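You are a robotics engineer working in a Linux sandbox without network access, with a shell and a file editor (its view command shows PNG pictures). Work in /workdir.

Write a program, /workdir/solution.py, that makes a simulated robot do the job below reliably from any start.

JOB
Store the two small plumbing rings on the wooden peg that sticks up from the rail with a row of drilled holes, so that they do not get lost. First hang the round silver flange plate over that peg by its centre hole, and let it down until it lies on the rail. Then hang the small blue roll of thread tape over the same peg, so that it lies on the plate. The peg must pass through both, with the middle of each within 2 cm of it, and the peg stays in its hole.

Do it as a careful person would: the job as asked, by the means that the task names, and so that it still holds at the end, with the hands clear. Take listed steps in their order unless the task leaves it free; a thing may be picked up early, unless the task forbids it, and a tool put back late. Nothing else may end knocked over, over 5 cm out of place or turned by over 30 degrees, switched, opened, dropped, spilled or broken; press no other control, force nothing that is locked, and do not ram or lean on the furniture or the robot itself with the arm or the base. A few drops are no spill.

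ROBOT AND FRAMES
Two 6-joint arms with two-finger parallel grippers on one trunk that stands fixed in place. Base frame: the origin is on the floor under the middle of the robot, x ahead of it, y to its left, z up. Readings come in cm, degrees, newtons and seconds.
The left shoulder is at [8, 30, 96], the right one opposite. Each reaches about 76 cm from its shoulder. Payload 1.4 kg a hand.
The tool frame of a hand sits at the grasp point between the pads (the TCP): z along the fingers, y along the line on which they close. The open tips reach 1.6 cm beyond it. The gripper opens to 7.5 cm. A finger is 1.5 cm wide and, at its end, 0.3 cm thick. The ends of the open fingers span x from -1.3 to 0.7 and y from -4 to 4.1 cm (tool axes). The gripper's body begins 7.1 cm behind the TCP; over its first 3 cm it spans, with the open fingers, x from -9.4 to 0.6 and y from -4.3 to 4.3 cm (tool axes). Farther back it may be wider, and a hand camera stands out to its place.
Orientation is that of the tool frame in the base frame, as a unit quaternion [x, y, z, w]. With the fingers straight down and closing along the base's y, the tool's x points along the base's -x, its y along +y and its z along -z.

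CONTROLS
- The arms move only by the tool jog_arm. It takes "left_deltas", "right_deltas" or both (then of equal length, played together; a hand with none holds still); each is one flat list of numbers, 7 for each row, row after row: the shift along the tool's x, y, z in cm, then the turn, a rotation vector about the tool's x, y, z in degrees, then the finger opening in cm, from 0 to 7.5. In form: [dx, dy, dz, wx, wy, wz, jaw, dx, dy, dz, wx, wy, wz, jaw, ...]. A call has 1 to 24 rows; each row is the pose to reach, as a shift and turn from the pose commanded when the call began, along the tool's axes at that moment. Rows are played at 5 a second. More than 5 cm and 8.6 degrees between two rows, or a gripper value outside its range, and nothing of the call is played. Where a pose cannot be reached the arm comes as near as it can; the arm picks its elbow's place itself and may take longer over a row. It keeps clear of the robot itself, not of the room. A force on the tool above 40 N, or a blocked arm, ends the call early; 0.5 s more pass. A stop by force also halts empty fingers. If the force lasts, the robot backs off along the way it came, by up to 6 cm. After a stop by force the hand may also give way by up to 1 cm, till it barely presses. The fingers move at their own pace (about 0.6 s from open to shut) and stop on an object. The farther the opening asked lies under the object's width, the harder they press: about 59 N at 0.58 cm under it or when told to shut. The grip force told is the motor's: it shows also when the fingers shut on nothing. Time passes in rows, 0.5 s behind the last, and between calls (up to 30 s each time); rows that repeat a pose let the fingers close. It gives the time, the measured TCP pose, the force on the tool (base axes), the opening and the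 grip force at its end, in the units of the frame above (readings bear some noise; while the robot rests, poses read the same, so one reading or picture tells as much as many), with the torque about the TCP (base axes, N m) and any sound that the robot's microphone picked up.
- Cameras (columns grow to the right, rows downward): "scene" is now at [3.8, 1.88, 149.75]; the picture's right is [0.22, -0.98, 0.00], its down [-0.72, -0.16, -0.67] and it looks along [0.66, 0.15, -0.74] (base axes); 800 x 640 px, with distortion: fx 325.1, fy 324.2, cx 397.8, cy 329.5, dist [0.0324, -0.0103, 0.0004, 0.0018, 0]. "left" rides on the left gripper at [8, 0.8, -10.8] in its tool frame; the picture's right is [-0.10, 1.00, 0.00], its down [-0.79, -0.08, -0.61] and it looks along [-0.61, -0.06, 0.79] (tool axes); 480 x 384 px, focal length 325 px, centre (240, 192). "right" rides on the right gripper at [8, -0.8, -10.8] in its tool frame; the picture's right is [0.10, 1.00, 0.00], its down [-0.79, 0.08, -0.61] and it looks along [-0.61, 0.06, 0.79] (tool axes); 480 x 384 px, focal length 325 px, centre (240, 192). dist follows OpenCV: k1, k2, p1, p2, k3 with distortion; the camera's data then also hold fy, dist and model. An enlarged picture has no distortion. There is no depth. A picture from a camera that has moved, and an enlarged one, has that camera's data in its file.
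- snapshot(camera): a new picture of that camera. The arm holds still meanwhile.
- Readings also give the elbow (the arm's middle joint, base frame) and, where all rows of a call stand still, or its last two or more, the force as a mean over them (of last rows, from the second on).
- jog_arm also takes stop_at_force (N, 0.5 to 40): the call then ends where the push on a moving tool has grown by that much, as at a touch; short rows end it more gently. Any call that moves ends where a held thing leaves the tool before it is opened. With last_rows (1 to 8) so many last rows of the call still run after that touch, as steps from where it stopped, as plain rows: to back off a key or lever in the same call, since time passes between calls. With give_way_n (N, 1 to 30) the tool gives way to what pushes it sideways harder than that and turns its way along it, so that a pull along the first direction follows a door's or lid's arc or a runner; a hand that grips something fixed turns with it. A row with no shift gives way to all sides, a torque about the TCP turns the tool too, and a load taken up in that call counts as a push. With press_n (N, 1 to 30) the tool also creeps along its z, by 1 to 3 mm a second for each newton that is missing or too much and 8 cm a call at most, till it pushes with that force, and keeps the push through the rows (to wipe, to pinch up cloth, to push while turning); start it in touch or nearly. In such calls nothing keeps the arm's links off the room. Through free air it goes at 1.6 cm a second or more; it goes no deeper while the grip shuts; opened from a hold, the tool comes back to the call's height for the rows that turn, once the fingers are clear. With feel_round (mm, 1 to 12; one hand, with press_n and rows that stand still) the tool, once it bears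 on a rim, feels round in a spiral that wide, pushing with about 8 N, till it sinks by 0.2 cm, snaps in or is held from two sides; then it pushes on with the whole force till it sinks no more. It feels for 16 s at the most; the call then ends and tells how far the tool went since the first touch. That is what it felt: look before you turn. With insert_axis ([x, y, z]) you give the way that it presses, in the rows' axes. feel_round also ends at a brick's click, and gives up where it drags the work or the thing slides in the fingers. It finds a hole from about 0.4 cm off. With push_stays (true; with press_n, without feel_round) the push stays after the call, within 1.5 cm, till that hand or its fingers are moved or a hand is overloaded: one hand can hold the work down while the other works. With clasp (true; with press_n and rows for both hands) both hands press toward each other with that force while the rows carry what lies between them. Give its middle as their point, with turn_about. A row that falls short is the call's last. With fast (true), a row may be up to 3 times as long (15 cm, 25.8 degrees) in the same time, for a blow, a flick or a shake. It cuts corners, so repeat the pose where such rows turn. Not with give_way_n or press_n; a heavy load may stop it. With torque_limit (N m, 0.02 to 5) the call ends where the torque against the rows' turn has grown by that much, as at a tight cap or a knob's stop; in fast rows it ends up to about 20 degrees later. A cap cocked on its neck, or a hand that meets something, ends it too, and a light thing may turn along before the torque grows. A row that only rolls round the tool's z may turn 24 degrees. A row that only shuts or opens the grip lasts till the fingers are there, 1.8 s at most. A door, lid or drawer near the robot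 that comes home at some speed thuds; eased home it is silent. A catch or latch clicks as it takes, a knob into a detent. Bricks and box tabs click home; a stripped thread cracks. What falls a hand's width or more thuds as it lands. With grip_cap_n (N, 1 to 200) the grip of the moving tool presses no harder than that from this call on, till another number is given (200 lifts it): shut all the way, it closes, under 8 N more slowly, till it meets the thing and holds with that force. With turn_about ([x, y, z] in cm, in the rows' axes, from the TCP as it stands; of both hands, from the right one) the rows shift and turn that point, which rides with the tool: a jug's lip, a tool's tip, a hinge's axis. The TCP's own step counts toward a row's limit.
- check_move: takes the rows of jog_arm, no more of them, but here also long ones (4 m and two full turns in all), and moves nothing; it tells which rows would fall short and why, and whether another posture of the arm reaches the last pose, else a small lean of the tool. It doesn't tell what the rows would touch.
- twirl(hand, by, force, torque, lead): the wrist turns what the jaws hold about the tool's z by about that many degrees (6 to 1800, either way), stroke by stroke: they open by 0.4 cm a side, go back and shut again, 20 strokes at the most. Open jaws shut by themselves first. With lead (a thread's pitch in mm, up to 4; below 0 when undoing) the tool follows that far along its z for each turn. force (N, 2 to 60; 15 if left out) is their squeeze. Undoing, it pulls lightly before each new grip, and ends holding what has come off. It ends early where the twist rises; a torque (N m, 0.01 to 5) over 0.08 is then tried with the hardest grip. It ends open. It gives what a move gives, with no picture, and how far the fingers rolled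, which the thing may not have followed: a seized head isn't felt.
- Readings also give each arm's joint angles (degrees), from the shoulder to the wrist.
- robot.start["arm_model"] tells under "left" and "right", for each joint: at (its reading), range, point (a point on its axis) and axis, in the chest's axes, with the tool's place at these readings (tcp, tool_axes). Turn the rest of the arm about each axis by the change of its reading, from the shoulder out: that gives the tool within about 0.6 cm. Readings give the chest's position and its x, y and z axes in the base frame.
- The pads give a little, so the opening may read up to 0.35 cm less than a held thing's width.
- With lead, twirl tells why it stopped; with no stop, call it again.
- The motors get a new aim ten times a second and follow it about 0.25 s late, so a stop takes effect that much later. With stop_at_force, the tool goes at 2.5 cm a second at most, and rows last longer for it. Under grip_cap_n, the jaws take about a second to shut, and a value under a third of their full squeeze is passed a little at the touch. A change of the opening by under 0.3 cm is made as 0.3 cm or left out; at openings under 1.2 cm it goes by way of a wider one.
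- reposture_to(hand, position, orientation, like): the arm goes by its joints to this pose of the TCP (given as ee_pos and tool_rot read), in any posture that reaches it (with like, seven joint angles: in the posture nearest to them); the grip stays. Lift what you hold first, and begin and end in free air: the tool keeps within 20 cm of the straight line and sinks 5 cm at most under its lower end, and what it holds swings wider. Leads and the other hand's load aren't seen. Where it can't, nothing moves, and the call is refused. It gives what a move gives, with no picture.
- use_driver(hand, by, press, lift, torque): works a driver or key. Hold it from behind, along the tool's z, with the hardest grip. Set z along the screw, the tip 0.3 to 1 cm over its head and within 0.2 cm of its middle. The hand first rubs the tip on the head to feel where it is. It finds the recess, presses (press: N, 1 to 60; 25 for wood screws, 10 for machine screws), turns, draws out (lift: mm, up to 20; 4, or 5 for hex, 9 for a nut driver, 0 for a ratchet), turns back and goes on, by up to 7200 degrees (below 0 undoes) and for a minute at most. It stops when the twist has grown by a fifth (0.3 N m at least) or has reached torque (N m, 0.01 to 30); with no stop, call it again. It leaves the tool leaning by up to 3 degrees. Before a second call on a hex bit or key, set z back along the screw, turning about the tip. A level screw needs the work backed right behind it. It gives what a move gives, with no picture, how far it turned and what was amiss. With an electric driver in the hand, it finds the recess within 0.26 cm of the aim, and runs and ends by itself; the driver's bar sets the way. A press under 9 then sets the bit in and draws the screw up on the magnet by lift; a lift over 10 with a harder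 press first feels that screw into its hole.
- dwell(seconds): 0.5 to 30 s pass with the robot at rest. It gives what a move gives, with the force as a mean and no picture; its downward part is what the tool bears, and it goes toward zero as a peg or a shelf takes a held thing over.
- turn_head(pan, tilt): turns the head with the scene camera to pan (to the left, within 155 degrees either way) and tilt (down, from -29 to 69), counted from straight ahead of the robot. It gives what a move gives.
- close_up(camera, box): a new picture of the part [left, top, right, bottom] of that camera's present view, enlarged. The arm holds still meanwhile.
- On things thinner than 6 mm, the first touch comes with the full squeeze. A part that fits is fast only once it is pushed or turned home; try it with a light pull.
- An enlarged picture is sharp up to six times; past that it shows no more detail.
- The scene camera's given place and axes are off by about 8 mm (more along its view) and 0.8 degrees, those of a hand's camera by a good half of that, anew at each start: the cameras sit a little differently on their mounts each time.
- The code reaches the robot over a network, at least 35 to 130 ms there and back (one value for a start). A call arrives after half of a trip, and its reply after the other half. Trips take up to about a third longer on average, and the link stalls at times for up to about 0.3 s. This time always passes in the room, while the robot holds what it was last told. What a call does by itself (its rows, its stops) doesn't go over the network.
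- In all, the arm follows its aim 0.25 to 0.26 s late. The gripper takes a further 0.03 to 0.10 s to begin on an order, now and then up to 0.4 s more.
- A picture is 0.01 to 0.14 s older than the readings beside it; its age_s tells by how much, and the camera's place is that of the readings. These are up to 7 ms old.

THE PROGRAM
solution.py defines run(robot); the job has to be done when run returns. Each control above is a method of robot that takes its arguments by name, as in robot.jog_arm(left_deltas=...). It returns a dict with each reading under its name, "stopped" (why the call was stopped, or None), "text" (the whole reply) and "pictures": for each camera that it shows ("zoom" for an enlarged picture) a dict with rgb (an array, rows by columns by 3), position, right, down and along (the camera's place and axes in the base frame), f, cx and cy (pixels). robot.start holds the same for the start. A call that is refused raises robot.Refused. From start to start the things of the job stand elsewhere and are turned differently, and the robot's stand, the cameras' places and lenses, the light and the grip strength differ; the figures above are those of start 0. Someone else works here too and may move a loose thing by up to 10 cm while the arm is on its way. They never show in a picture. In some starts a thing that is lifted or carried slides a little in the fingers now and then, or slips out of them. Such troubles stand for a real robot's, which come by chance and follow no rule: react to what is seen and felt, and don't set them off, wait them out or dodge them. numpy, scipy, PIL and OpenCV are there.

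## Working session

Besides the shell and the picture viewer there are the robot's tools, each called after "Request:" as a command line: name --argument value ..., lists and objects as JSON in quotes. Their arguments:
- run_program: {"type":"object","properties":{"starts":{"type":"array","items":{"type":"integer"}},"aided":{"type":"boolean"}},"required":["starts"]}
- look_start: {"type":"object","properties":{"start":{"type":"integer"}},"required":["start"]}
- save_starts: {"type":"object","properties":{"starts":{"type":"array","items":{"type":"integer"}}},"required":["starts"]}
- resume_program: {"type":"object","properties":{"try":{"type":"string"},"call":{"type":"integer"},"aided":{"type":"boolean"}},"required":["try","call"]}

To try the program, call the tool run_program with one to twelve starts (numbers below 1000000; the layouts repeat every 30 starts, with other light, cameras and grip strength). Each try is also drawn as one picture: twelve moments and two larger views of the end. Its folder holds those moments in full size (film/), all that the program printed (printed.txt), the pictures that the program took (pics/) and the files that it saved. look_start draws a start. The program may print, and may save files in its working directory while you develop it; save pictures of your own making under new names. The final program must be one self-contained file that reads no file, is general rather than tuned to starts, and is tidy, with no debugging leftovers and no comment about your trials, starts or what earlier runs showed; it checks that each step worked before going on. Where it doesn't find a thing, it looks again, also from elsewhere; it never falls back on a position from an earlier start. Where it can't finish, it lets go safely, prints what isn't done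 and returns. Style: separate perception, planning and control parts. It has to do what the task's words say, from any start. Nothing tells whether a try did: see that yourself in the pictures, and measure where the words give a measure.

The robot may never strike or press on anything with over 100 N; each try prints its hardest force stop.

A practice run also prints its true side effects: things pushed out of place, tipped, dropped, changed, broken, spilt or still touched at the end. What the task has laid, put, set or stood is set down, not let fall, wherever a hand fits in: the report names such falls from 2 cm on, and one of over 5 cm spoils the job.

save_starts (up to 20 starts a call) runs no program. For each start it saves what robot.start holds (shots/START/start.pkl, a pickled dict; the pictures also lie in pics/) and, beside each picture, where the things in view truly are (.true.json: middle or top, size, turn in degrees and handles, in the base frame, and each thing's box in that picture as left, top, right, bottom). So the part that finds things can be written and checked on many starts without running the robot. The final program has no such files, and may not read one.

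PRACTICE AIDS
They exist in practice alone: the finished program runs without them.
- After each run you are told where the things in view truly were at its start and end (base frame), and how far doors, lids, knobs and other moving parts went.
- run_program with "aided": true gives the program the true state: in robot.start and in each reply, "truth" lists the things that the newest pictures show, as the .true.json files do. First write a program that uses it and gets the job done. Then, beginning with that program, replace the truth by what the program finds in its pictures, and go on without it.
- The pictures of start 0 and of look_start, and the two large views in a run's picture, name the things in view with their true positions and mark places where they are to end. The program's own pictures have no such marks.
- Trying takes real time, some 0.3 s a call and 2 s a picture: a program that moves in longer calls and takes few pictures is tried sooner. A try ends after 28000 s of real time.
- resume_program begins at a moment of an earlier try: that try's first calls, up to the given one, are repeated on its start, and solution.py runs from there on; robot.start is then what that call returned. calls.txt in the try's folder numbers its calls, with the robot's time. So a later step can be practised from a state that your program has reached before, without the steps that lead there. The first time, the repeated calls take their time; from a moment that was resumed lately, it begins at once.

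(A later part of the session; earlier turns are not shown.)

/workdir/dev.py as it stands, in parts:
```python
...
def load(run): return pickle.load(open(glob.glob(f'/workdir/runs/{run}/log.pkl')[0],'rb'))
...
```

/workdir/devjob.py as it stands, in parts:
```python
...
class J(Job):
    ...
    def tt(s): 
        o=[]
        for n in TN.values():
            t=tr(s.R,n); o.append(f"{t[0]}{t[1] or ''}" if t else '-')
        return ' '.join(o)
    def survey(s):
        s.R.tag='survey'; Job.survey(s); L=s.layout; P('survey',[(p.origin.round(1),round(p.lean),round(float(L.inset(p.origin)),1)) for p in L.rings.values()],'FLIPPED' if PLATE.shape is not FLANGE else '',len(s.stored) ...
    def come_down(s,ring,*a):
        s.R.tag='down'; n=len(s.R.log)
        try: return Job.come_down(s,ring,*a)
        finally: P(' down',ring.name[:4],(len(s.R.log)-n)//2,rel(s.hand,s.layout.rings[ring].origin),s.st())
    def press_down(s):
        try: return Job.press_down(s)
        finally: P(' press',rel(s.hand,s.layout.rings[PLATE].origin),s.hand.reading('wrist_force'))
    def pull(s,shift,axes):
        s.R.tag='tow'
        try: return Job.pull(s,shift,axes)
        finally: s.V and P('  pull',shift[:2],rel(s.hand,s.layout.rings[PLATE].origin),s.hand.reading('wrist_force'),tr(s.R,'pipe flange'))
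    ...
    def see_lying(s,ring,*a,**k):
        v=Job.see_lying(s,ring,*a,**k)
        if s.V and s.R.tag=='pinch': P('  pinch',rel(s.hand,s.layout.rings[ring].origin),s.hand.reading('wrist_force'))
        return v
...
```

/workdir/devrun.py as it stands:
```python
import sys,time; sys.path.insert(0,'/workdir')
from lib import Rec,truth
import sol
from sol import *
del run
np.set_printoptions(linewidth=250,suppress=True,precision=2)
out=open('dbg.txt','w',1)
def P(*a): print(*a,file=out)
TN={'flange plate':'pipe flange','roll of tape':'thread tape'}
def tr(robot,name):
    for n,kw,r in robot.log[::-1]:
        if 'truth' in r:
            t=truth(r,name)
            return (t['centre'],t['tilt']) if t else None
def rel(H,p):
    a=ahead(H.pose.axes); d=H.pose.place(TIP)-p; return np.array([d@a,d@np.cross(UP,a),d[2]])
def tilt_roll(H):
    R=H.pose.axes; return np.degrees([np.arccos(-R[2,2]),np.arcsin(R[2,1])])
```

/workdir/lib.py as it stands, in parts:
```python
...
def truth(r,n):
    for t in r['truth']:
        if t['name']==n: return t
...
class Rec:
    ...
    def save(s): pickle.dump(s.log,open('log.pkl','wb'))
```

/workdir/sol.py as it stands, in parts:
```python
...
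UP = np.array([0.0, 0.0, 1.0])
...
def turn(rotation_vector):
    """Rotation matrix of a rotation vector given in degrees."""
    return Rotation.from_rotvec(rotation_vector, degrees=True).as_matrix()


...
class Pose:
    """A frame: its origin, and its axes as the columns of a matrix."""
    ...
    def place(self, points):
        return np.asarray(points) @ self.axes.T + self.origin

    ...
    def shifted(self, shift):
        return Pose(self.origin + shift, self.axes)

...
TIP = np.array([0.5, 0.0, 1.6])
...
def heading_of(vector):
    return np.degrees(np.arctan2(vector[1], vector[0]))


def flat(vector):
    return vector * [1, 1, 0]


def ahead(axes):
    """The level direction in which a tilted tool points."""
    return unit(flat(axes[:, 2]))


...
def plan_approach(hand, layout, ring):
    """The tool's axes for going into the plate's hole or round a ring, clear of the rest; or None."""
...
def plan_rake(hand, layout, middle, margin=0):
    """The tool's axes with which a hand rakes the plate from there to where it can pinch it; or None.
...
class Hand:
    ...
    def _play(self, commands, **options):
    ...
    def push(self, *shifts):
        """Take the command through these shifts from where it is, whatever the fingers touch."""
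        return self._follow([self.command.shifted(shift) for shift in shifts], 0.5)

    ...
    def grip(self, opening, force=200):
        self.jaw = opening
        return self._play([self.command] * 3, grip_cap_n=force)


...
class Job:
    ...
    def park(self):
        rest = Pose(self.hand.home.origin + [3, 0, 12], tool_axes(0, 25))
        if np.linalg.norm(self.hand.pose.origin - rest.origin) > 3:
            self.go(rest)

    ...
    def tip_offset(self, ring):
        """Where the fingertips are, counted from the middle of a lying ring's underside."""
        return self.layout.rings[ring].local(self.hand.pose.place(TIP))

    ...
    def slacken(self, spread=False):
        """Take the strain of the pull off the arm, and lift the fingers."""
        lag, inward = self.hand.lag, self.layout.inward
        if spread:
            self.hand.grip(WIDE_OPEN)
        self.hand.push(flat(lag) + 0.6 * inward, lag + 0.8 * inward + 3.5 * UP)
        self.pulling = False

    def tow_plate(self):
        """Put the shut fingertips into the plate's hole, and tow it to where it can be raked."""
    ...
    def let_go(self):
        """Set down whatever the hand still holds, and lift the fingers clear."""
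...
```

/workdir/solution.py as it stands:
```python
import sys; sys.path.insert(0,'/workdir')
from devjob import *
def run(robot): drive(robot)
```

```bash
cd /workdir && python - <<'E'
import json,glob,numpy as np
for f in sorted(glob.glob('runs/02[45]*/res.jsonl')):
    R=[json.loads(l) for l in open(f)]
    print(f,len(R),'lift',sum(r['lift'] for r in R),'carry',sum(r['carry'] for r in R), 'hand',R and R[0]['hand'])
print(R[0])
E
sed -n 50,75p exp_grip.py | cut -c1-200; for r in 026_start35 027_start35 027_start48; do echo == $r; grep -v "^ out" runs/$r/dbg.txt | cut -c1-220 | head -24; done
```

```text
runs/024_start34/res.jsonl 40 lift 6 carry 5 hand left
runs/024_start35/res.jsonl 9 lift 0 carry 0 hand left
runs/024_start37/res.jsonl 40 lift 2 carry 1 hand left
runs/024_start48/res.jsonl 40 lift 1 carry 1 hand right
runs/025_start34/res.jsonl 5 lift 0 carry 0 hand left
runs/025_start35/res.jsonl 13 lift 0 carry 0 hand left
runs/025_start48/res.jsonl 4 lift 0 carry 0 hand right
{'fa': 0.2, 'press': 5.0, 'cap': 3, 'first': 0, 'pace': 1.0, 'hand': 'right', 'head': 24.358163448807456, 'tr': [45.75428335850821, -0.017797131876658365], 'op': 6.26, 'gf': 1.4, 'dz': 0.0, 'F': 8.3, 'Fa': -0.26649412610485007, 'n': 0, 'rel': [0.342217518607369, 0.025120321949885595, -0.11274936674979585], 'c': [60.0, -5.0, 90.5], 'lift': False, 'carry': False}
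                        for _ in range(3):
                            H.nudge(holding_at(np.r_[home[:2],lying.origin[2]-.3],H.pose.axes,j.held))
                            if H.pose.place(j.held.origin)[2]<lying.origin[2]+.3: break
                    L.rings[PLATE]=upright(H.pose@j.held); L.rings[PLATE].origin[2]=lying.origin[2]
                H.grip(7.5)
                H.travel(tips_at(L.rings[PLATE].origin+3.2*UP-.5*a,axes),pace=1)
                print(json.dumps(o),file=res); k+=1
            except Setback as e:
                errs+=1; P('SETBACK',e,j.st(),j.tt()); j.hand.grip(7.5); j.survey(); axes=None
                if PLATE not in j.layout.rings: break
        j.park()
    finally: keep(); robot.save()
def wide(rng):
    c=lambda *a: a[rng.integers(len(a))]
    return dict(fa=c(-.2,0.,.2),press=c(1.5,3.,5.,7.),cap=c(3,5,7,12),first=c(0,0,3),pace=c(.4,1.))
== 026_start35
survey [(array([55.2, -0.3, 89.3]), 0), (array([56.6, 14.5, 89.5]), 0)] [55.0, 0.0, 90.5] [56.6, 14.8, 90.7]
 hook [-0.02  0.08  0.37] l t32 tr[38. -0.] op0.0 41.9N el53 [55.4, -0.2, 90.5] [56.6, 14.8, 90.7]
  drag [-5.2  0.2] ([51.5, 0.2, 90.5], 0) [-0.31 -0.04  0.28] [5.2, -2.5, 1.3]
  drag [-1.3 -0.2] ([50.1, 0.0, 90.5], 0) [-0.31 -0.05  0.27] [5.5, -2.1, 2.7]
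  drag [-0.9  0. ] ([49.3, 0.0, 90.5], 0) [-0.26 -0.03  0.25] [5.9, -2.8, 3.4]
CHORD d 0.1 15 [-1.49 -0.04 -0.41] [-10.8, 5.0, 6.7] 5.91 12.8 -> True l t66 tr[43.  0.] op5.83 8.9N el70 [53.7, 0.8, 91.2]3 [56.6, 14.8, 90.7]
   carried l t68 tr[44.  0.] op5.8 15.4N el69 [53.8, 0.3, 91.1]4 [56.6, 14.8, 90.7]
 hook [-0.06  0.01  0.36] l t93 tr[38. -0.] op0.01 0.1N el63 [53.7, 0.4, 90.5] [56.6, 14.8, 90.7]
  drag [-3.9 -0.4] ([51.0, 0.3, 90.5], 0) [-0.23 -0.01  0.29] [5.9, -3.7, 2.9]
  drag [-1.2 -0.3] ([49.8, 0.1, 90.5], 0) [-0.25 -0.02  0.3 ] [7.0, -2.7, 2.7]
  drag [-1.  -0.1] ([48.7, 0.0, 90.5], 1) [-0.17 -0.02  0.26] [4.7, -1.8, 3.0]
SETBACK the flange plate is not where it was l t103 tr[34. -0.] op0.01 0.1N el79 [25.5, -6.0, 9.3]136 [56.6, 14.8, 90.7]
survey [(array([60.7, 11.3, 90.9]), 46), (array([56.6, 14.5, 89.6]), 0)] [21.8, -7.4, 5.0]180 [56.6, 14.8, 90.7]
== 027_start35
survey [(array([55.1, -0.3, 89.4]), 0), (array([56.6, 14.5, 89.5]), 0)] [55.0, 0.0, 90.5] [56.6, 14.8, 90.7]
CHORD d 2.0 15 [-4.41 -0.03] [-3.62 -1.58] [-2.94 -1.33] [-6.3, 3.9, -0.1] 3.23 0.4 -> False l t66 tr[43. -1.] op3.22 0.1N el67 [50.5, -0.3, 90.5] [56.6, 14.8, 90.7]
CHORD d 1.8 15 [-4.27 -0.01] [-3.58 -1.67] [-2.63 -1.35] [-5.1, 3.2, 1.7] 3.23 0.5 -> False l t120 tr[42. -1.] op3.23 0.0N el67 [50.5, -0.2, 90.5] [56.6, 14.8, 90.7]
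CHORD d 1.6 35 [-4.18 -0.2 ] [-3.28 -1.72] [-2.51 -1.17] [-5.8, 2.9, -0.2] 3.2 0.3 -> False l t176 tr[42. -0.] op3.2 0.1N el66 [50.5, -0.4, 90.5] [56.6, 14.8, 90.7]
CHORD d 1.3 15 [-3.67 -0.2 ] [-3.03 -1.54] [-2.19 -1.29] [-5.4, 2.4, 0.7] 3.18 0.0 -> False l t233 tr[42. -0.] op3.17 0.1N el67 [50.5, -0.4, 90.5] [56.6, 14.8, 90.7]
CHORD d 1.3 35 [-3.83 -0.2 ] [-2.89 -1.8 ] [-2.19 -1.19] [-3.3, 1.2, 0.6] 3.23 0.0 -> False l t288 tr[42. -0.] op3.23 0.1N el66 [53.7, 0.4, 90.5] [56.6, 14.8, 90.7]
CHORD d 1.1 15 [-3.21 -0.23] [-2.87 -1.61] [-1.98 -1.42] [-5.8, 4.2, -0.5] 5.72 14.9 -> True l t346 tr[42. -0.] op5.71 14.0N el66 [52.7, -0.4, 94.4]1 [56.6, 14.8, 90.7]
   carried l t349 tr[42.  0.] op5.7 13.5N el66 [52.8, -0.3, 93.7]1 [56.6, 14.8, 90.7]
== 027_start48
survey [(array([60.1, -5.6, 90.7]), 0), (array([58.6,  5. , 90.9]), 0)] [60.0, -5.0, 90.5] [58.7, 5.6, 90.7]
CHORD d 4.6 15 [-8.49  0.96] [-6.37 -0.54] [-7.89 -0.35] [0.0, 1.7, 2.2] 3.22 0.1 -> False l t128 tr[42. -0.] op3.22 0.0N el124 [57.0, -11.9, 90.5] [58.7, 5.6, 90.7]
SETBACK the flange plate is not where it was l t140 tr[36. -0.] op0.02 0.0N el109 [57.0, -11.9, 90.5] [58.7, 5.6, 90.7]
survey [(array([ 57.1, -12.5,  90.8]), 0), (array([58.5,  5.1, 91. ]), 0)] [57.0, -11.9, 90.5] [58.7, 5.6, 90.7]
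CHORD d 1.6 35 [-3.86 -0.68] [-3.69 -1.2 ] [-2.39 -1.65] [-8.7, 6.7, 0.6] 3.15 0.9 -> False l t209 tr[40.  1.] op3.15 0.2N el26 [56.9, -5.5, 90.5] [58.7, 5.6, 90.7]
CHORD d 1.2 15 [-3.34  0.26] [-2.92 -1.16] [-1.93 -1.72] [-7.4, 4.3, -0.7] 5.66 8.7 -> True l t280 tr[42.  1.] op5.63 14.4N el29 [57.6, -5.0, 94.3]1 [58.7, 5.6, 90.7]
   carried l t284 tr[41.  2.] op5.63 14.2N el30 [57.3, -4.9, 93.1]1 [58.7, 5.6, 90.7]
CHORD d 1.3 35 [-3.78  0.29] [-2.77 -1.76] [-2.07 -1.46] [-6.5, 4.7, -0.7] 3.22 0.9 -> False l t350 tr[42.  1.] op3.22 0.1N el22 [58.6, -5.2, 90.5] [58.7, 5.6, 90.7]
SETBACK the flange plate is not where it was l t406 tr[40.  3.] op0.0 0.0N el93 [59.0, -5.7, 90.5] [58.7, 5.6, 90.7]
survey [(array([59.2, -6.4, 90.8]), 0), (array([58.6,  5. , 91. ]), 0)] [59.0, -5.7, 90.5] [58.7, 5.6, 90.7]
```

```bash
cd /workdir && grep -h -B3 -A1 "SETBACK.*\(between\|askew\)" runs/03[4-9]*/dbg.txt runs/04[0-5]*/dbg.txt | grep -v "survey\|  pinch \[" | sed 's/array//g' | cut -c1-170 | head -70
```

```text
SETBACK the flange plate is not between the fingers l t64 tr[42.  1.] op4.64 0.1N el96 [24.6, 6.6, 4.3]31 [64.5, 5.8, 90.7]
--
SETBACK the flange plate does not stay between the fingers l t105 tr[40.  1.] op4.66 0.0N el67 [55.4, -1.3, 90.5] [56.1, 10.2, 90.7]
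--
pinched [-1.17 -0.06 -0.74] l t175 tr[43. -0.] op5.96 19.8N el47 [57.3, -1.1, 94.5]1 [56.1, 10.2, 90.7]
SETBACK the flange plate is not between the fingers l t177 tr[49. -1.] op4.51 0.1N el72 [57.6, 2.9, 90.5] [56.1, 10.2, 90.7]
--
pinched [-1.53 -0.   -1.38] l t82 tr[42.  0.] op5.92 17.7N el99 [52.6, 13.3, 94.0]1 [64.5, 5.8, 90.7]
SETBACK the flange plate is not between the fingers l t86 tr[42.  1.] op4.48 0.1N el84 [58.8, 23.1, 90.5]180 [64.5, 5.8, 90.7]
--
SETBACK the flange plate is not between the fingers l t65 tr[41.  1.] op4.99 20.7N el68 [58.7, 6.2, 92.5]44 [57.7, 20.9, 90.7]
--
SETBACK the flange plate is not between the fingers l t129 tr[43.  0.] op4.38 0.1N el32 [54.2, -8.6, 90.5] [57.4, 7.4, 90.7]
```

```bash
cd /workdir && for r in 037_start62 038_start62 039_start62 040_start63 041_start62 042_start60 043_start60; do echo "== $r: $(tail -n +2 runs/$r/solution.py | tr '\n' ' ' | cut -c1-260)"; cut -c1-130 runs/$r/printed.txt | head -14; done
```

```text
== 037_start62: from exp_lift import * def run(robot): lift(robot,[(-1.3,0,0.5),(0,0,1.5),(0,0,2),(4.5,0,0),(0,0,0),(0,5,0),(0,-5,0)]) 
62.6 [51.27, 6.11, 90.3] 5.88 19.9 ([53.2, 6.3, 90.5], 1) 
63.8 [50.64, 6.44, 90.6] 5.87 18.2 ([52.6, 6.6, 90.7], 1) 
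65.1 [50.77, 6.37, 92.66] 5.87 18.3 ([52.8, 6.6, 92.8], 1) 
67.4 [52.92, 6.16, 94.24] 4.44 0.0 ([34.5, 15.5, 0.5], 179) stopped in row 5 (left hand): the held t
72.0 [52.92, 6.16, 94.23] 4.44 0.0 ([34.5, 15.5, 0.5], 180) 
74.6 [52.86, 11.07, 93.62] 4.44 0.1 ([34.5, 15.5, 0.5], 180) 
77.2 [52.81, 6.23, 94.49] 4.44 0.0 ([34.5, 15.5, 0.5], 180) 
== 038_start62: from exp_lift import * def run(robot): lift(robot,[(-0.5,0,1.5),(0,0,1.2),(2,0,0.3),(2,0,0),(1.5,0,0),(0,0,1),(0,0,1),(0,0,1),(0,0,1),(0,0,1),(0,0,0),(0,5,0),(0,-5,0)],force=200) 
62.6 [51.62, 6.1, 90.26] 5.87 50.3 ([53.4, 6.1, 90.5], 0) 
64.0 [51.42, 6.18, 90.39] 5.82 48.2 ([53.2, 6.2, 90.5], 1) 
65.1 [51.41, 6.22, 91.24] 5.82 47.7 ([53.2, 6.2, 91.3], 1) 
66.7 [53.54, 6.28, 93.12] 5.82 47.8 ([55.4, 6.3, 93.4], 1) 
68.6 [55.6, 6.3, 93.37] 4.49 0.0 ([57.1, 6.3, 90.5], 0) stopped in row 4 (left hand): the held t
69.8 [57.0, 6.22, 93.75] 4.49 0.1 ([57.1, 6.3, 90.5], 0) 
70.8 [57.0, 6.29, 94.57] 4.49 0.0 ([57.1, 6.3, 90.5], 0) 
71.8 [56.99, 6.33, 95.5] 4.49 0.1 ([57.1, 6.3, 90.5], 0) 
72.8 [57.02, 6.37, 96.44] 4.49 0.0 ([57.1, 6.3, 90.5], 0) 
73.8 [57.0, 6.37, 97.66] 4.49 0.1 ([57.1, 6.3, 90.5], 0) 
74.8 [57.03, 6.4, 98.7] 4.49 0.0 ([57.1, 6.3, 90.5], 0) 
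79.3 [57.04, 6.4, 98.73] 4.49 0.0 ([57.1, 6.3, 90.5], 0) 
81.9 [56.86, 11.33, 97.55] 4.49 0.1 ([57.1, 6.3, 90.5], 0) 
84.5 [56.93, 6.64, 98.68] 4.49 0.0 ([57.1, 6.3, 90.5], 0) 
== 039_start62: from exp_lift import * def run(robot): deep(robot,1.1,20) 
59.9 [50.19, 6.36, 88.01] 7.5 0.1 ([53.4, 6.2, 90.5], 0) 
61.3 [51.6, 6.05, 89.38] 7.48 0.1 ([53.4, 6.2, 90.5], 0) 
62.6 [51.61, 5.98, 89.34] 6.5 0.1 ([53.4, 6.2, 90.5], 0) 
64.2 [51.61, 5.96, 89.34] 5.85 20.3 ([53.5, 5.9, 90.5], 0) 
66.0 [51.39, 6.2, 90.09] 5.85 19.9 ([53.3, 6.2, 91.1], 1) 
67.2 [52.23, 6.1, 91.88] 5.85 20.3 ([54.1, 6.1, 93.0], 0) 
68.6 [54.61, 6.21, 92.33] 5.83 20.2 ([56.6, 6.2, 92.7], 53) 
70.0 [56.67, 6.17, 92.43] 5.83 19.6 ([58.6, 6.2, 92.8], 53) 
71.3 [58.14, 6.19, 92.41] 5.83 19.9 ([60.1, 6.2, 92.8], 53) 
72.7 [58.09, 6.25, 93.18] 5.83 20.2 ([60.1, 6.2, 93.5], 53) 
74.1 [58.09, 6.32, 95.05] 5.83 20.2 ([60.1, 6.3, 95.4], 53) 
75.5 [58.15, 6.38, 97.32] 5.83 19.8 ([60.1, 6.3, 97.7], 53) 
78.4 [58.08, 11.3, 96.05] 5.83 19.6 ([60.1, 11.3, 96.3], 55) 
81.2 [58.21, 6.51, 97.31] 5.83 19.8 ([60.3, 6.7, 97.7], 53) 
== 040_start63: from exp_lift import * def run(robot):     for f in (5,3,2,1,1,1):         r=robot.jog_arm(left_deltas=[0,0,0,0,0,0,4.5]*4,grip_cap_n=f); t=truth(r,'pipe flange')         print(f,r['time'],r['left_ee_pos'],r['left_opening'],r['left_gripper_force'],t and (t['ce
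5 110.3 [68.14, 18.57, 96.71] 5.95 6.8 ([70.0, 18.3, 95.5], 5) 
3 111.7 [68.14, 18.57, 96.72] 5.95 6.8 ([70.0, 18.3, 95.5], 5) 
2 113.2 [68.14, 18.57, 96.72] 5.95 5.6 ([70.0, 18.3, 95.5], 5) 
1 115.1 [68.09, 18.49, 96.7] 5.95 5.6 ([70.0, 18.3, 95.5], 5) 
1 117.6 [68.15, 18.66, 96.67] 5.95 5.8 ([70.0, 18.3, 95.5], 5) 
1 119.6 [68.12, 18.65, 96.67] 5.95 5.6 ([70.0, 18.3, 95.5], 5) 
== 041_start62: from exp_lift import * def run(robot): deep(robot,1.0,20,[(-0.5,0,3),(5,0,6),(0,7,0),(0,-7,0),(0,7,0),(0,-7,0),(0,7,0),(0,-7,0),(0,7,0),(0,-7,0)]) 
59.9 [50.21, 6.35, 88.13] 7.5 0.1 ([53.4, 6.2, 90.5], 0) 
61.3 [51.59, 6.04, 89.48] 7.48 0.0 ([53.4, 6.2, 90.5], 0) 
62.6 [51.61, 5.99, 89.43] 6.5 0.1 ([53.4, 6.2, 90.5], 0) 
64.2 [51.61, 6.0, 89.43] 5.87 19.3 ([53.4, 6.0, 90.5], 0) 
66.2 [51.39, 6.16, 90.64] 5.87 18.9 ([53.2, 6.1, 91.6], 1) 
68.0 [56.52, 6.32, 98.33] 5.87 19.2 ([58.3, 6.3, 99.4], 1) 
69.6 [56.52, 13.31, 97.0] 5.87 19.2 ([58.4, 13.3, 98.0], 1) 
71.2 [56.61, 6.43, 98.3] 5.87 19.3 ([58.5, 6.5, 99.3], 1) 
72.7 [56.6, 13.25, 97.06] 5.87 19.3 ([58.5, 13.2, 98.0], 1) 
74.3 [56.58, 6.34, 98.25] 5.87 19.2 ([58.5, 6.5, 99.3], 1) 
75.9 [56.64, 13.24, 96.91] 5.87 19.3 ([58.5, 13.2, 97.9], 1) 
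77.5 [56.6, 6.44, 98.35] 5.87 18.7 ([58.5, 6.6, 99.4], 0) 
79.1 [56.79, 13.24, 97.06] 5.87 18.6 ([58.6, 13.2, 98.0], 1) 
80.7 [56.6, 6.52, 98.19] 5.87 19.1 ([58.5, 6.7, 99.2], 0) 
== 042_start60: from exp_lift import * def run(robot): deep(robot,1.0,20,[(-0.5,0,3),(5,0,6),(0,7,0),(0,-7,0),(0,7,0),(0,-7,0),(0,7,0),(0,-7,0),(0,7,0),(0,-7,0)]) 
77.0 [45.22, 13.18, 88.96] 7.48 0.1 ([48.4, 13.0, 90.5], 0) 
78.4 [46.59, 13.17, 89.38] 7.44 0.1 ([48.4, 13.0, 90.5], 0) 
79.6 [46.6, 13.24, 89.38] 6.48 0.3 ([48.4, 13.0, 90.5], 0) 
81.4 [46.6, 13.24, 89.37] 5.88 18.0 ([48.4, 13.3, 90.5], 0) 
83.4 [46.44, 13.13, 91.47] 5.88 17.0 ([48.3, 13.4, 92.5], 0) 
85.2 [51.48, 13.17, 98.47] 5.88 17.4 ([53.2, 13.2, 99.6], 1) 
86.7 [51.62, 20.07, 97.73] 5.88 17.6 ([53.4, 20.1, 98.8], 1) 
88.3 [51.46, 13.23, 98.48] 5.88 18.0 ([53.3, 13.5, 99.6], 1) 
89.9 [51.53, 20.08, 97.8] 5.88 17.1 ([53.3, 20.1, 98.8], 1) 
91.5 [51.46, 13.25, 98.36] 5.88 17.3 ([53.3, 13.5, 99.5], 1) 
93.1 [51.58, 20.18, 97.68] 5.88 17.3 ([53.4, 20.2, 98.7], 1) 
94.7 [51.49, 13.25, 98.29] 5.88 17.5 ([53.3, 13.5, 99.4], 1) 
96.3 [51.62, 20.01, 97.87] 5.88 17.2 ([53.4, 20.0, 98.9], 1) 
97.9 [51.48, 13.13, 98.37] 5.88 17.3 ([53.3, 13.4, 99.4], 1) 
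== 043_start60: from devjob import * def run(robot): resume(robot,'036_start60',59) 
```

```bash
cd /workdir && sed -n 36,56p runs/047_start108/calls.txt; cat > probe.py <<'E'
import sys; sys.path.insert(0,'/workdir')
import numpy as np
from lib import truth
def run(robot):
    r=robot.start
    print(r['time'],r['left_ee_pos'],r['left_opening'],r['left_wrist_force'],r['left_joint angles'])
    r=robot.snapshot(camera='left'); t=truth(r,'pipe flange'); print(t and (t['centre'],t['tilt']))
E
printf "import sys; sys.path.insert(0,'/workdir')\nfrom probe import run\n" > solution.py
```

```text
36 56.4 s jog_arm
37 56.5 s snapshot
38 58.3 s jog_arm
39 58.4 s snapshot
40 60.0 s jog_arm
41 60.1 s snapshot
42 61.6 s jog_arm
43 61.8 s snapshot
44 63.2 s jog_arm
45 63.3 s snapshot
46 64.7 s jog_arm
47 66.3 s jog_arm
48 70.3 s jog_arm
49 71.5 s jog_arm
50 74.4 s jog_arm
51 74.5 s snapshot
52 76.5 s jog_arm
53 80.2 s jog_arm
54 80.3 s close_up
55 82.2 s close_up
56 87.0 s close_up
```

Request:
resume_program --try "047_start108" --call 45 --aided true

```text
start 108: the program ran to its end; ended at 63 s after 1 calls; force stops 0; side effects: flange is still touched; picture: runs/049_start108/film.png
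truly, at the start (base frame, cm): pipe flange middle [60.0, -5.0, 90.5], turned 0.0 degrees; fitter's bench top top [98.0, -5.0, 90.0], turned 90.0 degrees; thread tape middle [58.7, 5.6, 90.7], turned 44.0 degrees; shelf pin middle [60.0, -30.0, 90.8], turned 178.0 degrees; sanding disc middle [60.5, 22.0, 90.1], turned 0.0 degrees; wood glue bottle middle [63.0, 37.0, 98.4], turned 60.0 degrees; shelf pin middle [64.3, -22.4, 90.8], turned -163.0 degrees; hardware tray middle [66.0, -35.0, 91.5], turned 90.0 degrees; cup hinge middle [67.5, -27.3, 91.1], turned -177.0 degrees; cup hinge middle [67.4, -35.4, 91.1], turned -171.0 degrees; shelf pin middle [68.3, -22.5, 90.8], turned -171.0 degrees; shelf pin middle [71.7, -22.4, 90.8], turned -165.0 degrees; joining peg middle [70.0, 13.5, 93.7], turned 0.0 degrees; dowelled rail middle [70.0, 11.0, 91.7], turned 90.0 degrees; digital level button middle [77.5, 49.8, 95.0], slid to -0.0 (shut 0.0, open 0.4)
truly, at the end (base frame, cm): pipe flange middle [53.2, 0.8, 90.5], turned 1.0 degrees; fitter's bench top top [98.0, -5.0, 90.0], turned 90.0 degrees; thread tape middle [58.7, 5.6, 90.7], turned 44.0 degrees; dowelled rail middle [70.0, 11.0, 91.7], turned 90.0 degrees; joining peg middle [70.0, 13.5, 93.7], turned 0.0 degrees; shelf pin middle [60.0, -30.0, 90.8], turned 178.0 degrees; shelf pin middle [64.3, -22.4, 90.8], turned -163.0 degrees; shelf pin middle [68.3, -22.5, 90.8], turned -171.0 degrees; cabinet knob middle [62.3, -42.0, 91.7], turned 65.0 degrees; hardware tray middle [66.0, -35.0, 91.5], turned 90.0 degrees; shelf pin middle [71.7, -22.4, 90.8], turned -165.0 degrees; cup hinge middle [67.5, -27.3, 91.1], turned -177.0 degrees; cup hinge middle [67.4, -35.4, 91.1], turned -171.0 degrees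; hinge stile middle [84.0, -7.0, 91.6], turned 84.0 degrees; cabinet knob middle [66.8, -42.4, 91.7], turned 93.0 degrees; cabinet knob middle [66.4, -47.1, 91.7], turned 84.0 degrees
truly, parts that move: digital level button slides from 0 (shut) to 4 (open) mm: -0 at the start, -0 to -0 on the way, -0 at the end; drill chuck turns from 0 (shut) to 360 (open) degrees: 0 at the start, 0 to 0 on the way, 0 at the end
63.3 [55.0, -0.98, 92.66] 3.01 [6.2, -3.0, 3.0] [32.6, 39.2, 0.0, 73.8, 20.6, 91.4, 1.7]
([53.2, 0.8, 90.5], 0)
```

Request:
resume_program --try "047_start108" --call 46 --aided true

```text
start 108: the program ran to its end; ended at 65 s after 1 calls; force stops 0; side effects: flange is still touched; picture: runs/050_start108/film.png
truly, at the start (base frame, cm): pipe flange middle [60.0, -5.0, 90.5], turned 0.0 degrees; fitter's bench top top [98.0, -5.0, 90.0], turned 90.0 degrees; thread tape middle [58.7, 5.6, 90.7], turned 44.0 degrees; shelf pin middle [60.0, -30.0, 90.8], turned 178.0 degrees; sanding disc middle [60.5, 22.0, 90.1], turned 0.0 degrees; wood glue bottle middle [63.0, 37.0, 98.4], turned 60.0 degrees; shelf pin middle [64.3, -22.4, 90.8], turned -163.0 degrees; hardware tray middle [66.0, -35.0, 91.5], turned 90.0 degrees; cup hinge middle [67.5, -27.3, 91.1], turned -177.0 degrees; cup hinge middle [67.4, -35.4, 91.1], turned -171.0 degrees; shelf pin middle [68.3, -22.5, 90.8], turned -171.0 degrees; shelf pin middle [71.7, -22.4, 90.8], turned -165.0 degrees; joining peg middle [70.0, 13.5, 93.7], turned 0.0 degrees; dowelled rail middle [70.0, 11.0, 91.7], turned 90.0 degrees; digital level button middle [77.5, 49.8, 95.0], slid to -0.0 (shut 0.0, open 0.4)
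truly, at the end (base frame, cm): pipe flange middle [53.1, 0.9, 90.5], turned 1.0 degrees; fitter's bench top top [98.0, -5.0, 90.0], turned 90.0 degrees; thread tape middle [58.7, 5.6, 90.7], turned 44.0 degrees; dowelled rail middle [70.0, 11.0, 91.7], turned 90.0 degrees; shelf pin middle [60.0, -30.0, 90.8], turned 178.0 degrees; shelf pin middle [64.3, -22.4, 90.8], turned -163.0 degrees; shelf pin middle [68.3, -22.5, 90.8], turned -171.0 degrees; cabinet knob middle [62.3, -42.0, 91.7], turned 65.0 degrees; hardware tray middle [66.0, -35.0, 91.5], turned 90.0 degrees; shelf pin middle [71.7, -22.4, 90.8], turned -165.0 degrees; cup hinge middle [67.5, -27.3, 91.1], turned -177.0 degrees; cup hinge middle [67.4, -35.4, 91.1], turned -171.0 degrees; hinge stile middle [84.0, -7.0, 91.6], turned 84.0 degrees; cabinet knob middle [66.8, -42.4, 91.7], turned 93.0 degrees; cabinet knob middle [66.4, -47.1, 91.7], turned 84.0 degrees; cabinet knob middle [70.8, -42.3, 91.7], turned 95.0 degrees
truly, parts that move: digital level button slides from 0 (shut) to 4 (open) mm: -0 at the start, -0 to -0 on the way, -0 at the end
64.7 [54.89, -0.84, 92.65] 3.01 [-2.8, 1.3, -0.2] [32.5, 39.2, 0.0, 73.6, 21.2, 91.4, 1.7]
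([53.1, 0.9, 90.5], 0)
```

Request:
resume_program --try "047_start108" --call 47 --aided true

```text
start 108: the program ran to its end; ended at 66 s after 1 calls; force stops 0; side effects: flange tipped; flange on the floor; picture: runs/051_start108/film.png
truly, at the start (base frame, cm): pipe flange middle [60.0, -5.0, 90.5], turned 0.0 degrees; fitter's bench top top [98.0, -5.0, 90.0], turned 90.0 degrees; thread tape middle [58.7, 5.6, 90.7], turned 44.0 degrees; shelf pin middle [60.0, -30.0, 90.8], turned 178.0 degrees; sanding disc middle [60.5, 22.0, 90.1], turned 0.0 degrees; wood glue bottle middle [63.0, 37.0, 98.4], turned 60.0 degrees; shelf pin middle [64.3, -22.4, 90.8], turned -163.0 degrees; hardware tray middle [66.0, -35.0, 91.5], turned 90.0 degrees; cup hinge middle [67.5, -27.3, 91.1], turned -177.0 degrees; cup hinge middle [67.4, -35.4, 91.1], turned -171.0 degrees; shelf pin middle [68.3, -22.5, 90.8], turned -171.0 degrees; shelf pin middle [71.7, -22.4, 90.8], turned -165.0 degrees; joining peg middle [70.0, 13.5, 93.7], turned 0.0 degrees; dowelled rail middle [70.0, 11.0, 91.7], turned 90.0 degrees; digital level button middle [77.5, 49.8, 95.0], slid to -0.0 (shut 0.0, open 0.4)
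truly, at the end (base frame, cm): fitter's bench top top [98.0, -5.0, 90.0], turned 90.0 degrees; thread tape middle [58.7, 5.6, 90.7], turned 44.0 degrees; dowelled rail middle [70.0, 11.0, 91.7], turned 90.0 degrees; shelf pin middle [60.0, -30.0, 90.8], turned 178.0 degrees; shelf pin middle [64.3, -22.4, 90.8], turned -163.0 degrees; shelf pin middle [68.3, -22.5, 90.8], turned -171.0 degrees; cabinet knob middle [62.3, -42.0, 91.7], turned 65.0 degrees; hardware tray middle [66.0, -35.0, 91.5], turned 90.0 degrees; shelf pin middle [71.7, -22.4, 90.8], turned -165.0 degrees; cabinet knob middle [61.7, -46.8, 91.7], turned 70.0 degrees; cup hinge middle [67.5, -27.3, 91.1], turned -177.0 degrees; cup hinge middle [67.4, -35.4, 91.1], turned -171.0 degrees; hinge stile middle [84.0, -7.0, 91.6], turned 84.0 degrees; cabinet knob middle [66.8, -42.4, 91.7], turned 93.0 degrees; hinge stile screw middle [83.8, -9.1, 94.5], slid to 0.0 (shut 0.0, open 1.4); cabinet knob middle [66.4, -47.1, 91.7], turned 84.0 degrees
truly, parts that move: digital level button slides from 0 (shut) to 4 (open) mm: -0 at the start, -0 to -0 on the way, -0 at the end; hinge stile screw slides from 0 (shut) to 14 (open) mm: 0 at the start, 0 to 0 on the way, 0 at the end
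66.3 [54.38, -1.23, 92.71] 7.5 [-1.8, -0.4, 1.7] [32.8, 39.1, 0.0, 73.2, 22.3, 90.2, 1.9]
([26.3, 0.8, 0.8], 166)
```

```bash
cd /workdir && cat > u1.py <<'E'
import pickle,glob,sys,numpy as np
from sol import *
from lib import truth
np.set_printoptions(precision=2,suppress=True,linewidth=200)
def pose(r,h='left'): return Pose(r[h+'_ee_pos'],Rotation.from_quat(r[h+'_tool_rot']).as_matrix())
def seq(log):
    cmd=pose(log[0][2]); T=None
    for n,kw,r in log[1:]:
        if n=='jog_arm' and 'left_deltas' in kw:
            row=np.array(kw['left_deltas'][-7:]); cmd=cmd@Pose(row[:3],turn(row[3:6]))
            if r['stopped']: cmd=pose(r)
        if 'truth' in r:
            t=truth(r,'pipe flange'); T=t and t['centre']
        yield n,kw,r,cmd,T
if __name__=='__main__':
  for d in sorted(glob.glob('runs/04[48]*/log.pkl')):
    S=list(seq(pickle.load(open(d,'rb'))))
    for i,(n,kw,r,cmd,T) in enumerate(S):
        if n=='jog_arm' and 'left_deltas' in kw and kw['left_deltas'][6]==7.5 and abs(S[i-1][2]['left_opening']-3)<.2 and S[i-1][0]=='jog_arm':
            p0=pose(S[i-2][2]); a=ahead(p0.axes); o=d[5:16]+' hd%4.0f tl%3.0f lag'%(heading_of(a),np.degrees(np.arccos(-p0.axes[2,2])))
            f=lambda v: '(%5.2f %5.2f %5.2f)'%(v@a,v@np.cross(UP,a),v[2])
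            o+=f(p0.origin-S[i-2][3].origin)+' tip:'
            for k in (-1,0,1): o+=f(pose(S[i+k][2]).place(TIP)-p0.place(TIP))
            print(o,[S[i+k][4] and S[i+k][4][0] for k in (-2,-1,0,1)])
E
python u1.py
```

```text
Traceback (most recent call last):
  File "/workdir/u1.py", line 19, in <module>
    if n=='jog_arm' and 'left_deltas' in kw and kw['left_deltas'][6]==7.5 and abs(S[i-1][2]['left_opening']-3)<.2 and S[i-1][0]=='jog_arm':
                                                                                  ~~~~~~~~~^^^^^^^^^^^^^^^^
KeyError: 'left_opening'
```

```bash
cd /workdir && sed -i "s/abs(S\[i-1\]\[2\]\['left_opening'\]-3)<.2 and S\[i-1\]\[0\]=='jog_arm'/S[i-1][0]=='jog_arm' and abs(S[i-1][2]['left_opening']-3)<.2/" u1.py && python u1.py
```

```text
Traceback (most recent call last):
  File "/workdir/u1.py", line 20, in <module>
    p0=pose(S[i-2][2]); a=ahead(p0.axes); o=d[5:16]+' hd%4.0f tl%3.0f lag'%(heading_of(a),np.degrees(np.arccos(-p0.axes[2,2])))
  File "/workdir/u1.py", line 5, in pose
    def pose(r,h='left'): return Pose(r[h+'_ee_pos'],Rotation.from_quat(r[h+'_tool_rot']).as_matrix())
                                      ~^^^^^^^^^^^^^
KeyError: 'left_ee_pos'
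```

```bash
cd /workdir && python - <<'E'
s=open('u1.py').read()
s=s.replace("    cmd=pose(log[0][2]); T=None\n","    cmd=pose(log[0][2]); T=None; last=dict(log[0][2])\n").replace("        yield n,kw,r,cmd,T","        last={**last,**r}; yield n,kw,last,cmd,T")
open('u1.py','w').write(s)
E
python u1.py
```

```text
044_start76 hd -10 tl 46 lag( 1.33 -0.45  1.66) tip:( 0.16  0.20  2.80)( 0.12  0.19  2.69)(-19.08 33.19  8.59) [51.6, 51.6, 51.6, 51.6]
044_start76 hd  -9 tl 45 lag( 1.74 -0.29  1.46) tip:(-0.02  0.01 -0.01)(-0.26 -0.80  0.12)( 0.68  0.02  3.95) [48.5, 48.4, 48.4, 48.4]
044_start77 hd -16 tl 48 lag( 1.35  0.08  1.30) tip:(-0.01  0.02 -0.03)(-0.18 -1.07  0.14)( 0.59  0.01  3.94) [48.4, 48.4, 48.4, 48.4]
044_start77 hd -26 tl 49 lag( 1.44  0.08  1.19) tip:(-0.02  0.04 -0.03)(-0.12 -1.19  0.14)( 0.45  0.23  3.63) [48.4, 48.4, 48.4, 48.4]
044_start78 hd -12 tl 51 lag( 1.60 -0.13  1.69) tip:(-0.11  0.08 -0.03)(-0.37 -0.77  0.04)( 0.53  0.14  3.66) [53.4, 53.3, 53.2, 53.2]
044_start79 hd  -1 tl 45 lag( 1.45 -0.28  1.20) tip:( 0.01  0.01  0.00)(-0.14 -0.90  0.16)( 0.62 -0.10  3.44) [48.4, 48.4, 48.4, 48.4]
044_start80 hd -22 tl 43 lag( 1.48 -0.25  1.42) tip:( 0.46  0.27  3.46)( 0.44  0.28  3.44)(-25.94 27.72 10.01) [52.2, 52.2, 52.2, 52.2]
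044_start80 hd -10 tl 45 lag( 1.85 -0.29  1.68) tip:( 0.01  0.00 -0.01)(-0.28 -1.02  0.15)( 0.68 -0.03  3.89) [48.5, 48.5, 48.5, 48.5]
044_start80 hd -20 tl 36 lag( 1.84 -0.20  1.24) tip:(-0.06  0.02 -0.00)(-0.28 -1.42  0.15)( 0.51 -0.06  3.81) [48.2, 48.1, 48.1, 48.1]
044_start81 hd -27 tl 47 lag( 1.40  0.05  1.42) tip:(-0.03  0.02 -0.02)(-0.10 -0.79  0.07)( 0.47  0.08  3.93) [48.4, 48.4, 48.4, 48.4]
044_start82 hd -12 tl 44 lag( 1.74 -0.17  1.56) tip:(-0.00  0.01 -0.02)(-0.15 -1.03  0.16)( 0.53 -0.09  3.72) [48.4, 48.4, 48.4, 48.4]
044_start83 hd -21 tl 51 lag( 1.19  0.00  0.97) tip:( 0.00  0.04 -0.02)(-0.28  0.39  0.02)( 0.67  0.39  3.36) [48.3, 48.3, 48.3, 48.3]
044_start84 hd -10 tl 48 lag( 1.49 -0.23  1.35) tip:(-0.03  0.02 -0.02)(-0.26 -0.84  0.10)( 0.63 -0.02  4.00) [48.5, 48.5, 48.5, 48.5]
044_start85 hd -10 tl 45 lag( 1.44 -0.42  1.50) tip:( 0.24  0.35  2.73)( 0.41  0.25  3.67)(-19.21 32.04  9.84) [51.7, 51.7, 51.7, 51.7]
044_start85 hd -10 tl 45 lag( 1.42 -0.10  1.17) tip:( 0.01  0.01 -0.01)(-0.23 -0.95  0.13)( 0.55  0.03  3.41) [48.5, 48.5, 48.5, 48.5]
048_start10 hd  -9 tl 47 lag( 1.78 -0.24  1.74) tip:(-0.02 -0.00 -0.01)(-0.17 -1.18  0.17)( 0.55  0.06  3.85) [48.4, 48.4, 48.4, 48.4]
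048_start10 hd -22 tl 51 lag( 1.72 -0.00  1.90) tip:(-0.05  0.00 -0.02)(-0.19 -1.30  0.06)( 0.53 -0.04  3.74) [53.2, 53.2, 53.2, 53.2]
048_start10 hd   3 tl 40 lag( 0.76 -0.17  0.36) tip:( 0.69 -0.03  3.45)( 0.70 -0.08  3.59)(-11.80 15.36  7.73) [17.8, 17.8, 17.8, 17.8]
048_start92 hd -10 tl 46 lag( 1.18  0.02  0.92) tip:(-0.01  0.01 -0.02)(-0.22 -1.17  0.08)( 0.58 -0.05  3.47) [53.3, 53.3, 53.3, 53.3]
```

```bash
cd /workdir && cat > exp_slack.py <<'E'
from devjob import *
def run(robot):
    robot=Rec(robot); j=J(robot); j.V=False
    try: go(j,robot)
    finally: robot.save()
def go(j,robot):
    rng=np.random.default_rng(int(abs(robot.start['left_ee_pos'][0]*1e4)))
    j.survey(); L=j.layout; H=j.left
    def X():
        r=robot.snapshot(camera='left'); t=truth(r,'pipe flange'); return np.array(t['centre'][:2])
    order=list(rng.permutation(list('ABCDE')))*3
    for k,v in enumerate(order[:12]):
      try:
        if plan_rake(H,L,L.rings[PLATE].origin,margin=3) is None: j.tow_plate()
        j.use(H)
        axes=j.come_down(PLATE,RAKE_OPENING,lambda: plan_rake(H,L,L.rings[PLATE].origin),[(1.5,.4)],RAKE_BEYOND)
        j.press_down(); x0=X()
        for _ in range(5):
            slack=max(np.linalg.norm(flat(j.tip_offset(PLATE)))-RAKE_TOUCH,0)
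            j.pull(-(slack+(.3 if slack<.25 else 0))*ahead(axes),H.pose.axes)
            x1=X()
            if slack<.25 and np.linalg.norm(x1-x0)>.15: break
        a=ahead(axes); lag=H.lag; p0=H.pose.place(TIP); o=f'VAR {v} hd {heading_of(a):.0f} lag {lag@a:.1f} {lag[2]:.1f} |'
        def note():
            nonlocal o; d=H.pose.place(TIP)-p0; o+=' tip %.2f %.2f %.2f pl %.1f |'%(d@a,d@np.cross(UP,a),d[2],(X()-x1)[0])
        if v=='A': H.push(.3*a); note(); H.grip(7.5); note(); lag=H.lag; H.push(flat(lag)+.6*a,lag+.8*a+3.5*UP); note()
        if v=='B': H.push(flat(lag)+1.0*a); note(); H.push(lag*UP+.5*a+3.5*UP); note()
        if v=='C': H.push(flat(lag)+.3*a); note(); H.grip(7.5); note(); H.push(lag*UP+.8*a+3.5*UP); note()
        if v=='D': c=H.command.shifted(lag+1.2*a+UP); H._play([c,c,c]); note(); H.push(2.5*UP); note()
        if v=='E': H.push(flat(lag)+2.2*a); note(); H.push(lag*UP+3.5*UP); note()
        j.pulling=False; P(o,x1); j.see_lying(PLATE,anew=True)
        if X()[0]-j.e0<2.0:
            m=L.rings[PLATE].origin; ax=plan_approach(H,L,PLATE)
            j.come_down(PLATE,0,lambda: ax,[(2.4,.4),(1.3,.25)],-.25); j.press_down()
            for _ in range(2): j.pull(m+2.2*L.inward-L.rings[PLATE].origin,ax)
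            j.slacken()
      except Setback as e:
        P('SETBACK',e,j.tt()); j.let_go(); j.survey(); L=j.layout
        if PLATE not in L.rings: break
    j.park()
E
printf "import sys; sys.path.insert(0,'/workdir')\nfrom exp_slack import run\n" > solution.py
```

```text
(no output)
```

Request:
run_program --starts '[108,107,100]' --aided true

```text
start 108: the program ran to its end; ended at 423 s after 438 calls; force stops 0; side effects: none; picture: runs/052_start108/film.png
truly, at the start (base frame, cm): pipe flange middle [60.0, -5.0, 90.5], turned 0.0 degrees; fitter's bench top top [98.0, -5.0, 90.0], turned 90.0 degrees; thread tape middle [58.7, 5.6, 90.7], turned 44.0 degrees; shelf pin middle [60.0, -30.0, 90.8], turned 178.0 degrees; sanding disc middle [60.5, 22.0, 90.1], turned 0.0 degrees; wood glue bottle middle [63.0, 37.0, 98.4], turned 60.0 degrees; shelf pin middle [64.3, -22.4, 90.8], turned -163.0 degrees; hardware tray middle [66.0, -35.0, 91.5], turned 90.0 degrees; cup hinge middle [67.5, -27.3, 91.1], turned -177.0 degrees; cup hinge middle [67.4, -35.4, 91.1], turned -171.0 degrees; shelf pin middle [68.3, -22.5, 90.8], turned -171.0 degrees; shelf pin middle [71.7, -22.4, 90.8], turned -165.0 degrees; joining peg middle [70.0, 13.5, 93.7], turned 0.0 degrees; dowelled rail middle [70.0, 11.0, 91.7], turned 90.0 degrees; digital level button middle [77.5, 49.8, 95.0], slid to -0.0 (shut 0.0, open 0.4)
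truly, at the end (base frame, cm): pipe flange middle [56.2, 0.6, 90.5], turned 5.0 degrees; fitter's bench top top [98.0, -5.0, 90.0], turned 90.0 degrees; thread tape middle [59.3, 8.1, 90.7], turned 34.0 degrees; shelf pin middle [60.0, -30.0, 90.8], turned 178.0 degrees; sanding disc middle [60.5, 22.0, 90.1], turned 0.0 degrees; wood glue bottle middle [63.0, 37.0, 98.4], turned 60.0 degrees; shelf pin middle [64.3, -22.4, 90.8], turned -163.0 degrees; hardware tray middle [66.0, -35.0, 91.5], turned 90.0 degrees; cup hinge middle [67.5, -27.3, 91.1], turned -177.0 degrees; cup hinge middle [67.4, -35.4, 91.1], turned -171.0 degrees; shelf pin middle [68.3, -22.5, 90.8], turned -171.0 degrees; sanding disc middle [63.0, 51.0, 90.1], turned 0.0 degrees; joining peg middle [70.0, 13.5, 93.7], turned 0.0 degrees; shelf pin middle [71.7, -22.4, 90.8], turned -165.0 degrees; cabinet knob middle [70.8, -42.3, 91.7], turned 95.0 degrees; dowelled rail middle [70.0, 11.0, 91.7], turned 90.0 degrees
truly, parts that move: digital level button slides from 0 (shut) to 4 (open) mm: -0 at the start, -0 to -0 on the way, -0 at the end; hinge stile screw slides from 0 (shut) to 14 (open) mm: 0 at the start, 0 to 0 on the way, 0 at the end

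start 107: the program ran to its end; ended at 461 s after 425 calls; force stops 0; side effects: none; picture: runs/052_start107/film.png
truly, at the start (base frame, cm): pipe flange middle [55.0, -5.0, 90.5], turned 0.0 degrees; fitter's bench top top [93.0, -5.0, 90.0], turned 90.0 degrees; thread tape middle [57.4, 7.4, 90.7], turned 107.0 degrees; shelf pin middle [55.0, -30.0, 90.8], turned 178.0 degrees; sanding disc middle [55.5, 22.0, 90.1], turned 0.0 degrees; shelf pin middle [59.3, -22.4, 90.8], turned -163.0 degrees; hardware tray middle [61.0, -35.0, 91.5], turned 90.0 degrees; cup hinge middle [62.5, -27.3, 91.1], turned -177.0 degrees; cabinet knob middle [56.7, -46.8, 91.7], turned 70.0 degrees; cup hinge middle [62.4, -35.4, 91.1], turned -171.0 degrees; shelf pin middle [63.3, -22.5, 90.8], turned -171.0 degrees; sanding disc middle [58.0, 51.0, 90.1], turned 0.0 degrees; shelf pin middle [66.7, -22.4, 90.8], turned -165.0 degrees; joining peg middle [65.0, 13.5, 93.7], turned 0.0 degrees; dowelled rail middle [65.0, 11.0, 91.7], turned 90.0 degrees; digital level button middle [72.5, 49.8, 95.0], slid to -0.0 (shut 0.0, open 0.4)
truly, at the end (base frame, cm): pipe flange middle [51.7, -6.3, 90.5], turned 0.0 degrees; fitter's bench top top [93.0, -5.0, 90.0], turned 90.0 degrees; thread tape middle [57.4, 7.4, 90.7], turned 107.0 degrees; shelf pin middle [55.0, -30.0, 90.8], turned 178.0 degrees; wood glue bottle middle [58.0, 37.0, 98.4], turned 60.0 degrees; sanding disc middle [55.5, 22.0, 90.1], turned 0.0 degrees; shelf pin middle [59.3, -22.4, 90.8], turned -163.0 degrees; cabinet knob middle [57.3, -42.0, 91.7], turned 65.0 degrees; hardware tray middle [61.0, -35.0, 91.5], turned 90.0 degrees; cup hinge middle [62.5, -27.3, 91.1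], turned -177.0 degrees; cabinet knob middle [56.7, -46.8, 91.7], turned 70.0 degrees; cup hinge middle [62.4, -35.4, 91.1], turned -171.0 degrees; shelf pin middle [63.3, -22.5, 90.8], turned -171.0 degrees; cabinet knob middle [61.8, -42.4, 91.7], turned 93.0 degrees; sanding disc middle [58.0, 51.0, 90.1], turned 0.0 degrees; cabinet knob middle [61.4, -47.1, 91.7], turned 84.0 degrees
truly, parts that move: digital level button slides from 0 (shut) to 4 (open) mm: -0 at the start, -0 to -0 on the way, -0 at the end; hinge stile screw slides from 0 (shut) to 14 (open) mm: 0 at the start, 0 to 0 on the way, 0 at the end; drill chuck turns from 0 (shut) to 360 (open) degrees: 0 at the start, 0 to 0 on the way, 0 at the end

start 100: the program ran to its end; ended at 460 s after 426 calls; force stops 0; side effects: none; picture: runs/052_start100/film.png
truly, at the start (base frame, cm): pipe flange middle [60.0, 5.0, 90.5], turned 0.0 degrees; fitter's bench top top [98.0, 5.0, 90.0], turned 90.0 degrees; thread tape middle [61.7, 17.0, 90.7], turned -78.0 degrees; sanding disc middle [60.5, 32.0, 90.1], turned 0.0 degrees; shelf pin middle [60.0, -20.0, 90.8], turned 178.0 degrees; cabinet knob middle [62.3, -32.0, 91.7], turned 65.0 degrees; hardware tray middle [66.0, -25.0, 91.5], turned 90.0 degrees; cabinet knob middle [66.8, -32.4, 91.7], turned 93.0 degrees; cup hinge middle [67.4, -25.4, 91.1], turned -171.0 degrees; wood glue bottle middle [63.0, 47.0, 98.4], turned 60.0 degrees; shelf pin middle [64.3, -12.4, 90.8], turned -163.0 degrees; cabinet knob middle [70.8, -32.3, 91.7], turned 95.0 degrees; cup hinge middle [67.5, -17.3, 91.1], turned -177.0 degrees; joining peg middle [70.0, 23.5, 93.7], turned 0.0 degrees; dowelled rail middle [70.0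, 21.0, 91.7], turned 90.0 degrees; cabinet knob middle [71.2, -36.8, 91.7], turned 110.0 degrees
truly, at the end (base frame, cm): pipe flange middle [56.5, 0.8, 90.5], turned 11.0 degrees; fitter's bench top top [98.0, 5.0, 90.0], turned 90.0 degrees; thread tape middle [61.7, 17.0, 90.7], turned -78.0 degrees; sanding disc middle [60.5, 32.0, 90.1], turned 0.0 degrees; shelf pin middle [60.0, -20.0, 90.8], turned 178.0 degrees; cabinet knob middle [62.3, -32.0, 91.7], turned 65.0 degrees; hardware tray middle [66.0, -25.0, 91.5], turned 90.0 degrees; cabinet knob middle [66.8, -32.4, 91.7], turned 93.0 degrees; joining peg middle [70.0, 23.5, 93.7], turned 0.0 degrees; cup hinge middle [67.4, -25.4, 91.1], turned -171.0 degrees; dowelled rail middle [70.0, 21.0, 91.7], turned 90.0 degrees; shelf pin middle [64.3, -12.4, 90.8], turned -163.0 degrees; cabinet knob middle [70.8, -32.3, 91.7], turned 95.0 degrees; cup hinge middle [67.5, -17.3, 91.1], turned -177.0 degrees; cabinet knob middle [71.2, -36.8, 91.7], turned 110.0 degrees; shelf pin middle [68.3, -12.5, 90.8], turned -171.0 degrees
truly, parts that move: hinge stile screw slides from 0 (shut) to 14 (open) mm: 0 at the start, 0 to 0 on the way, 0 at the end
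```

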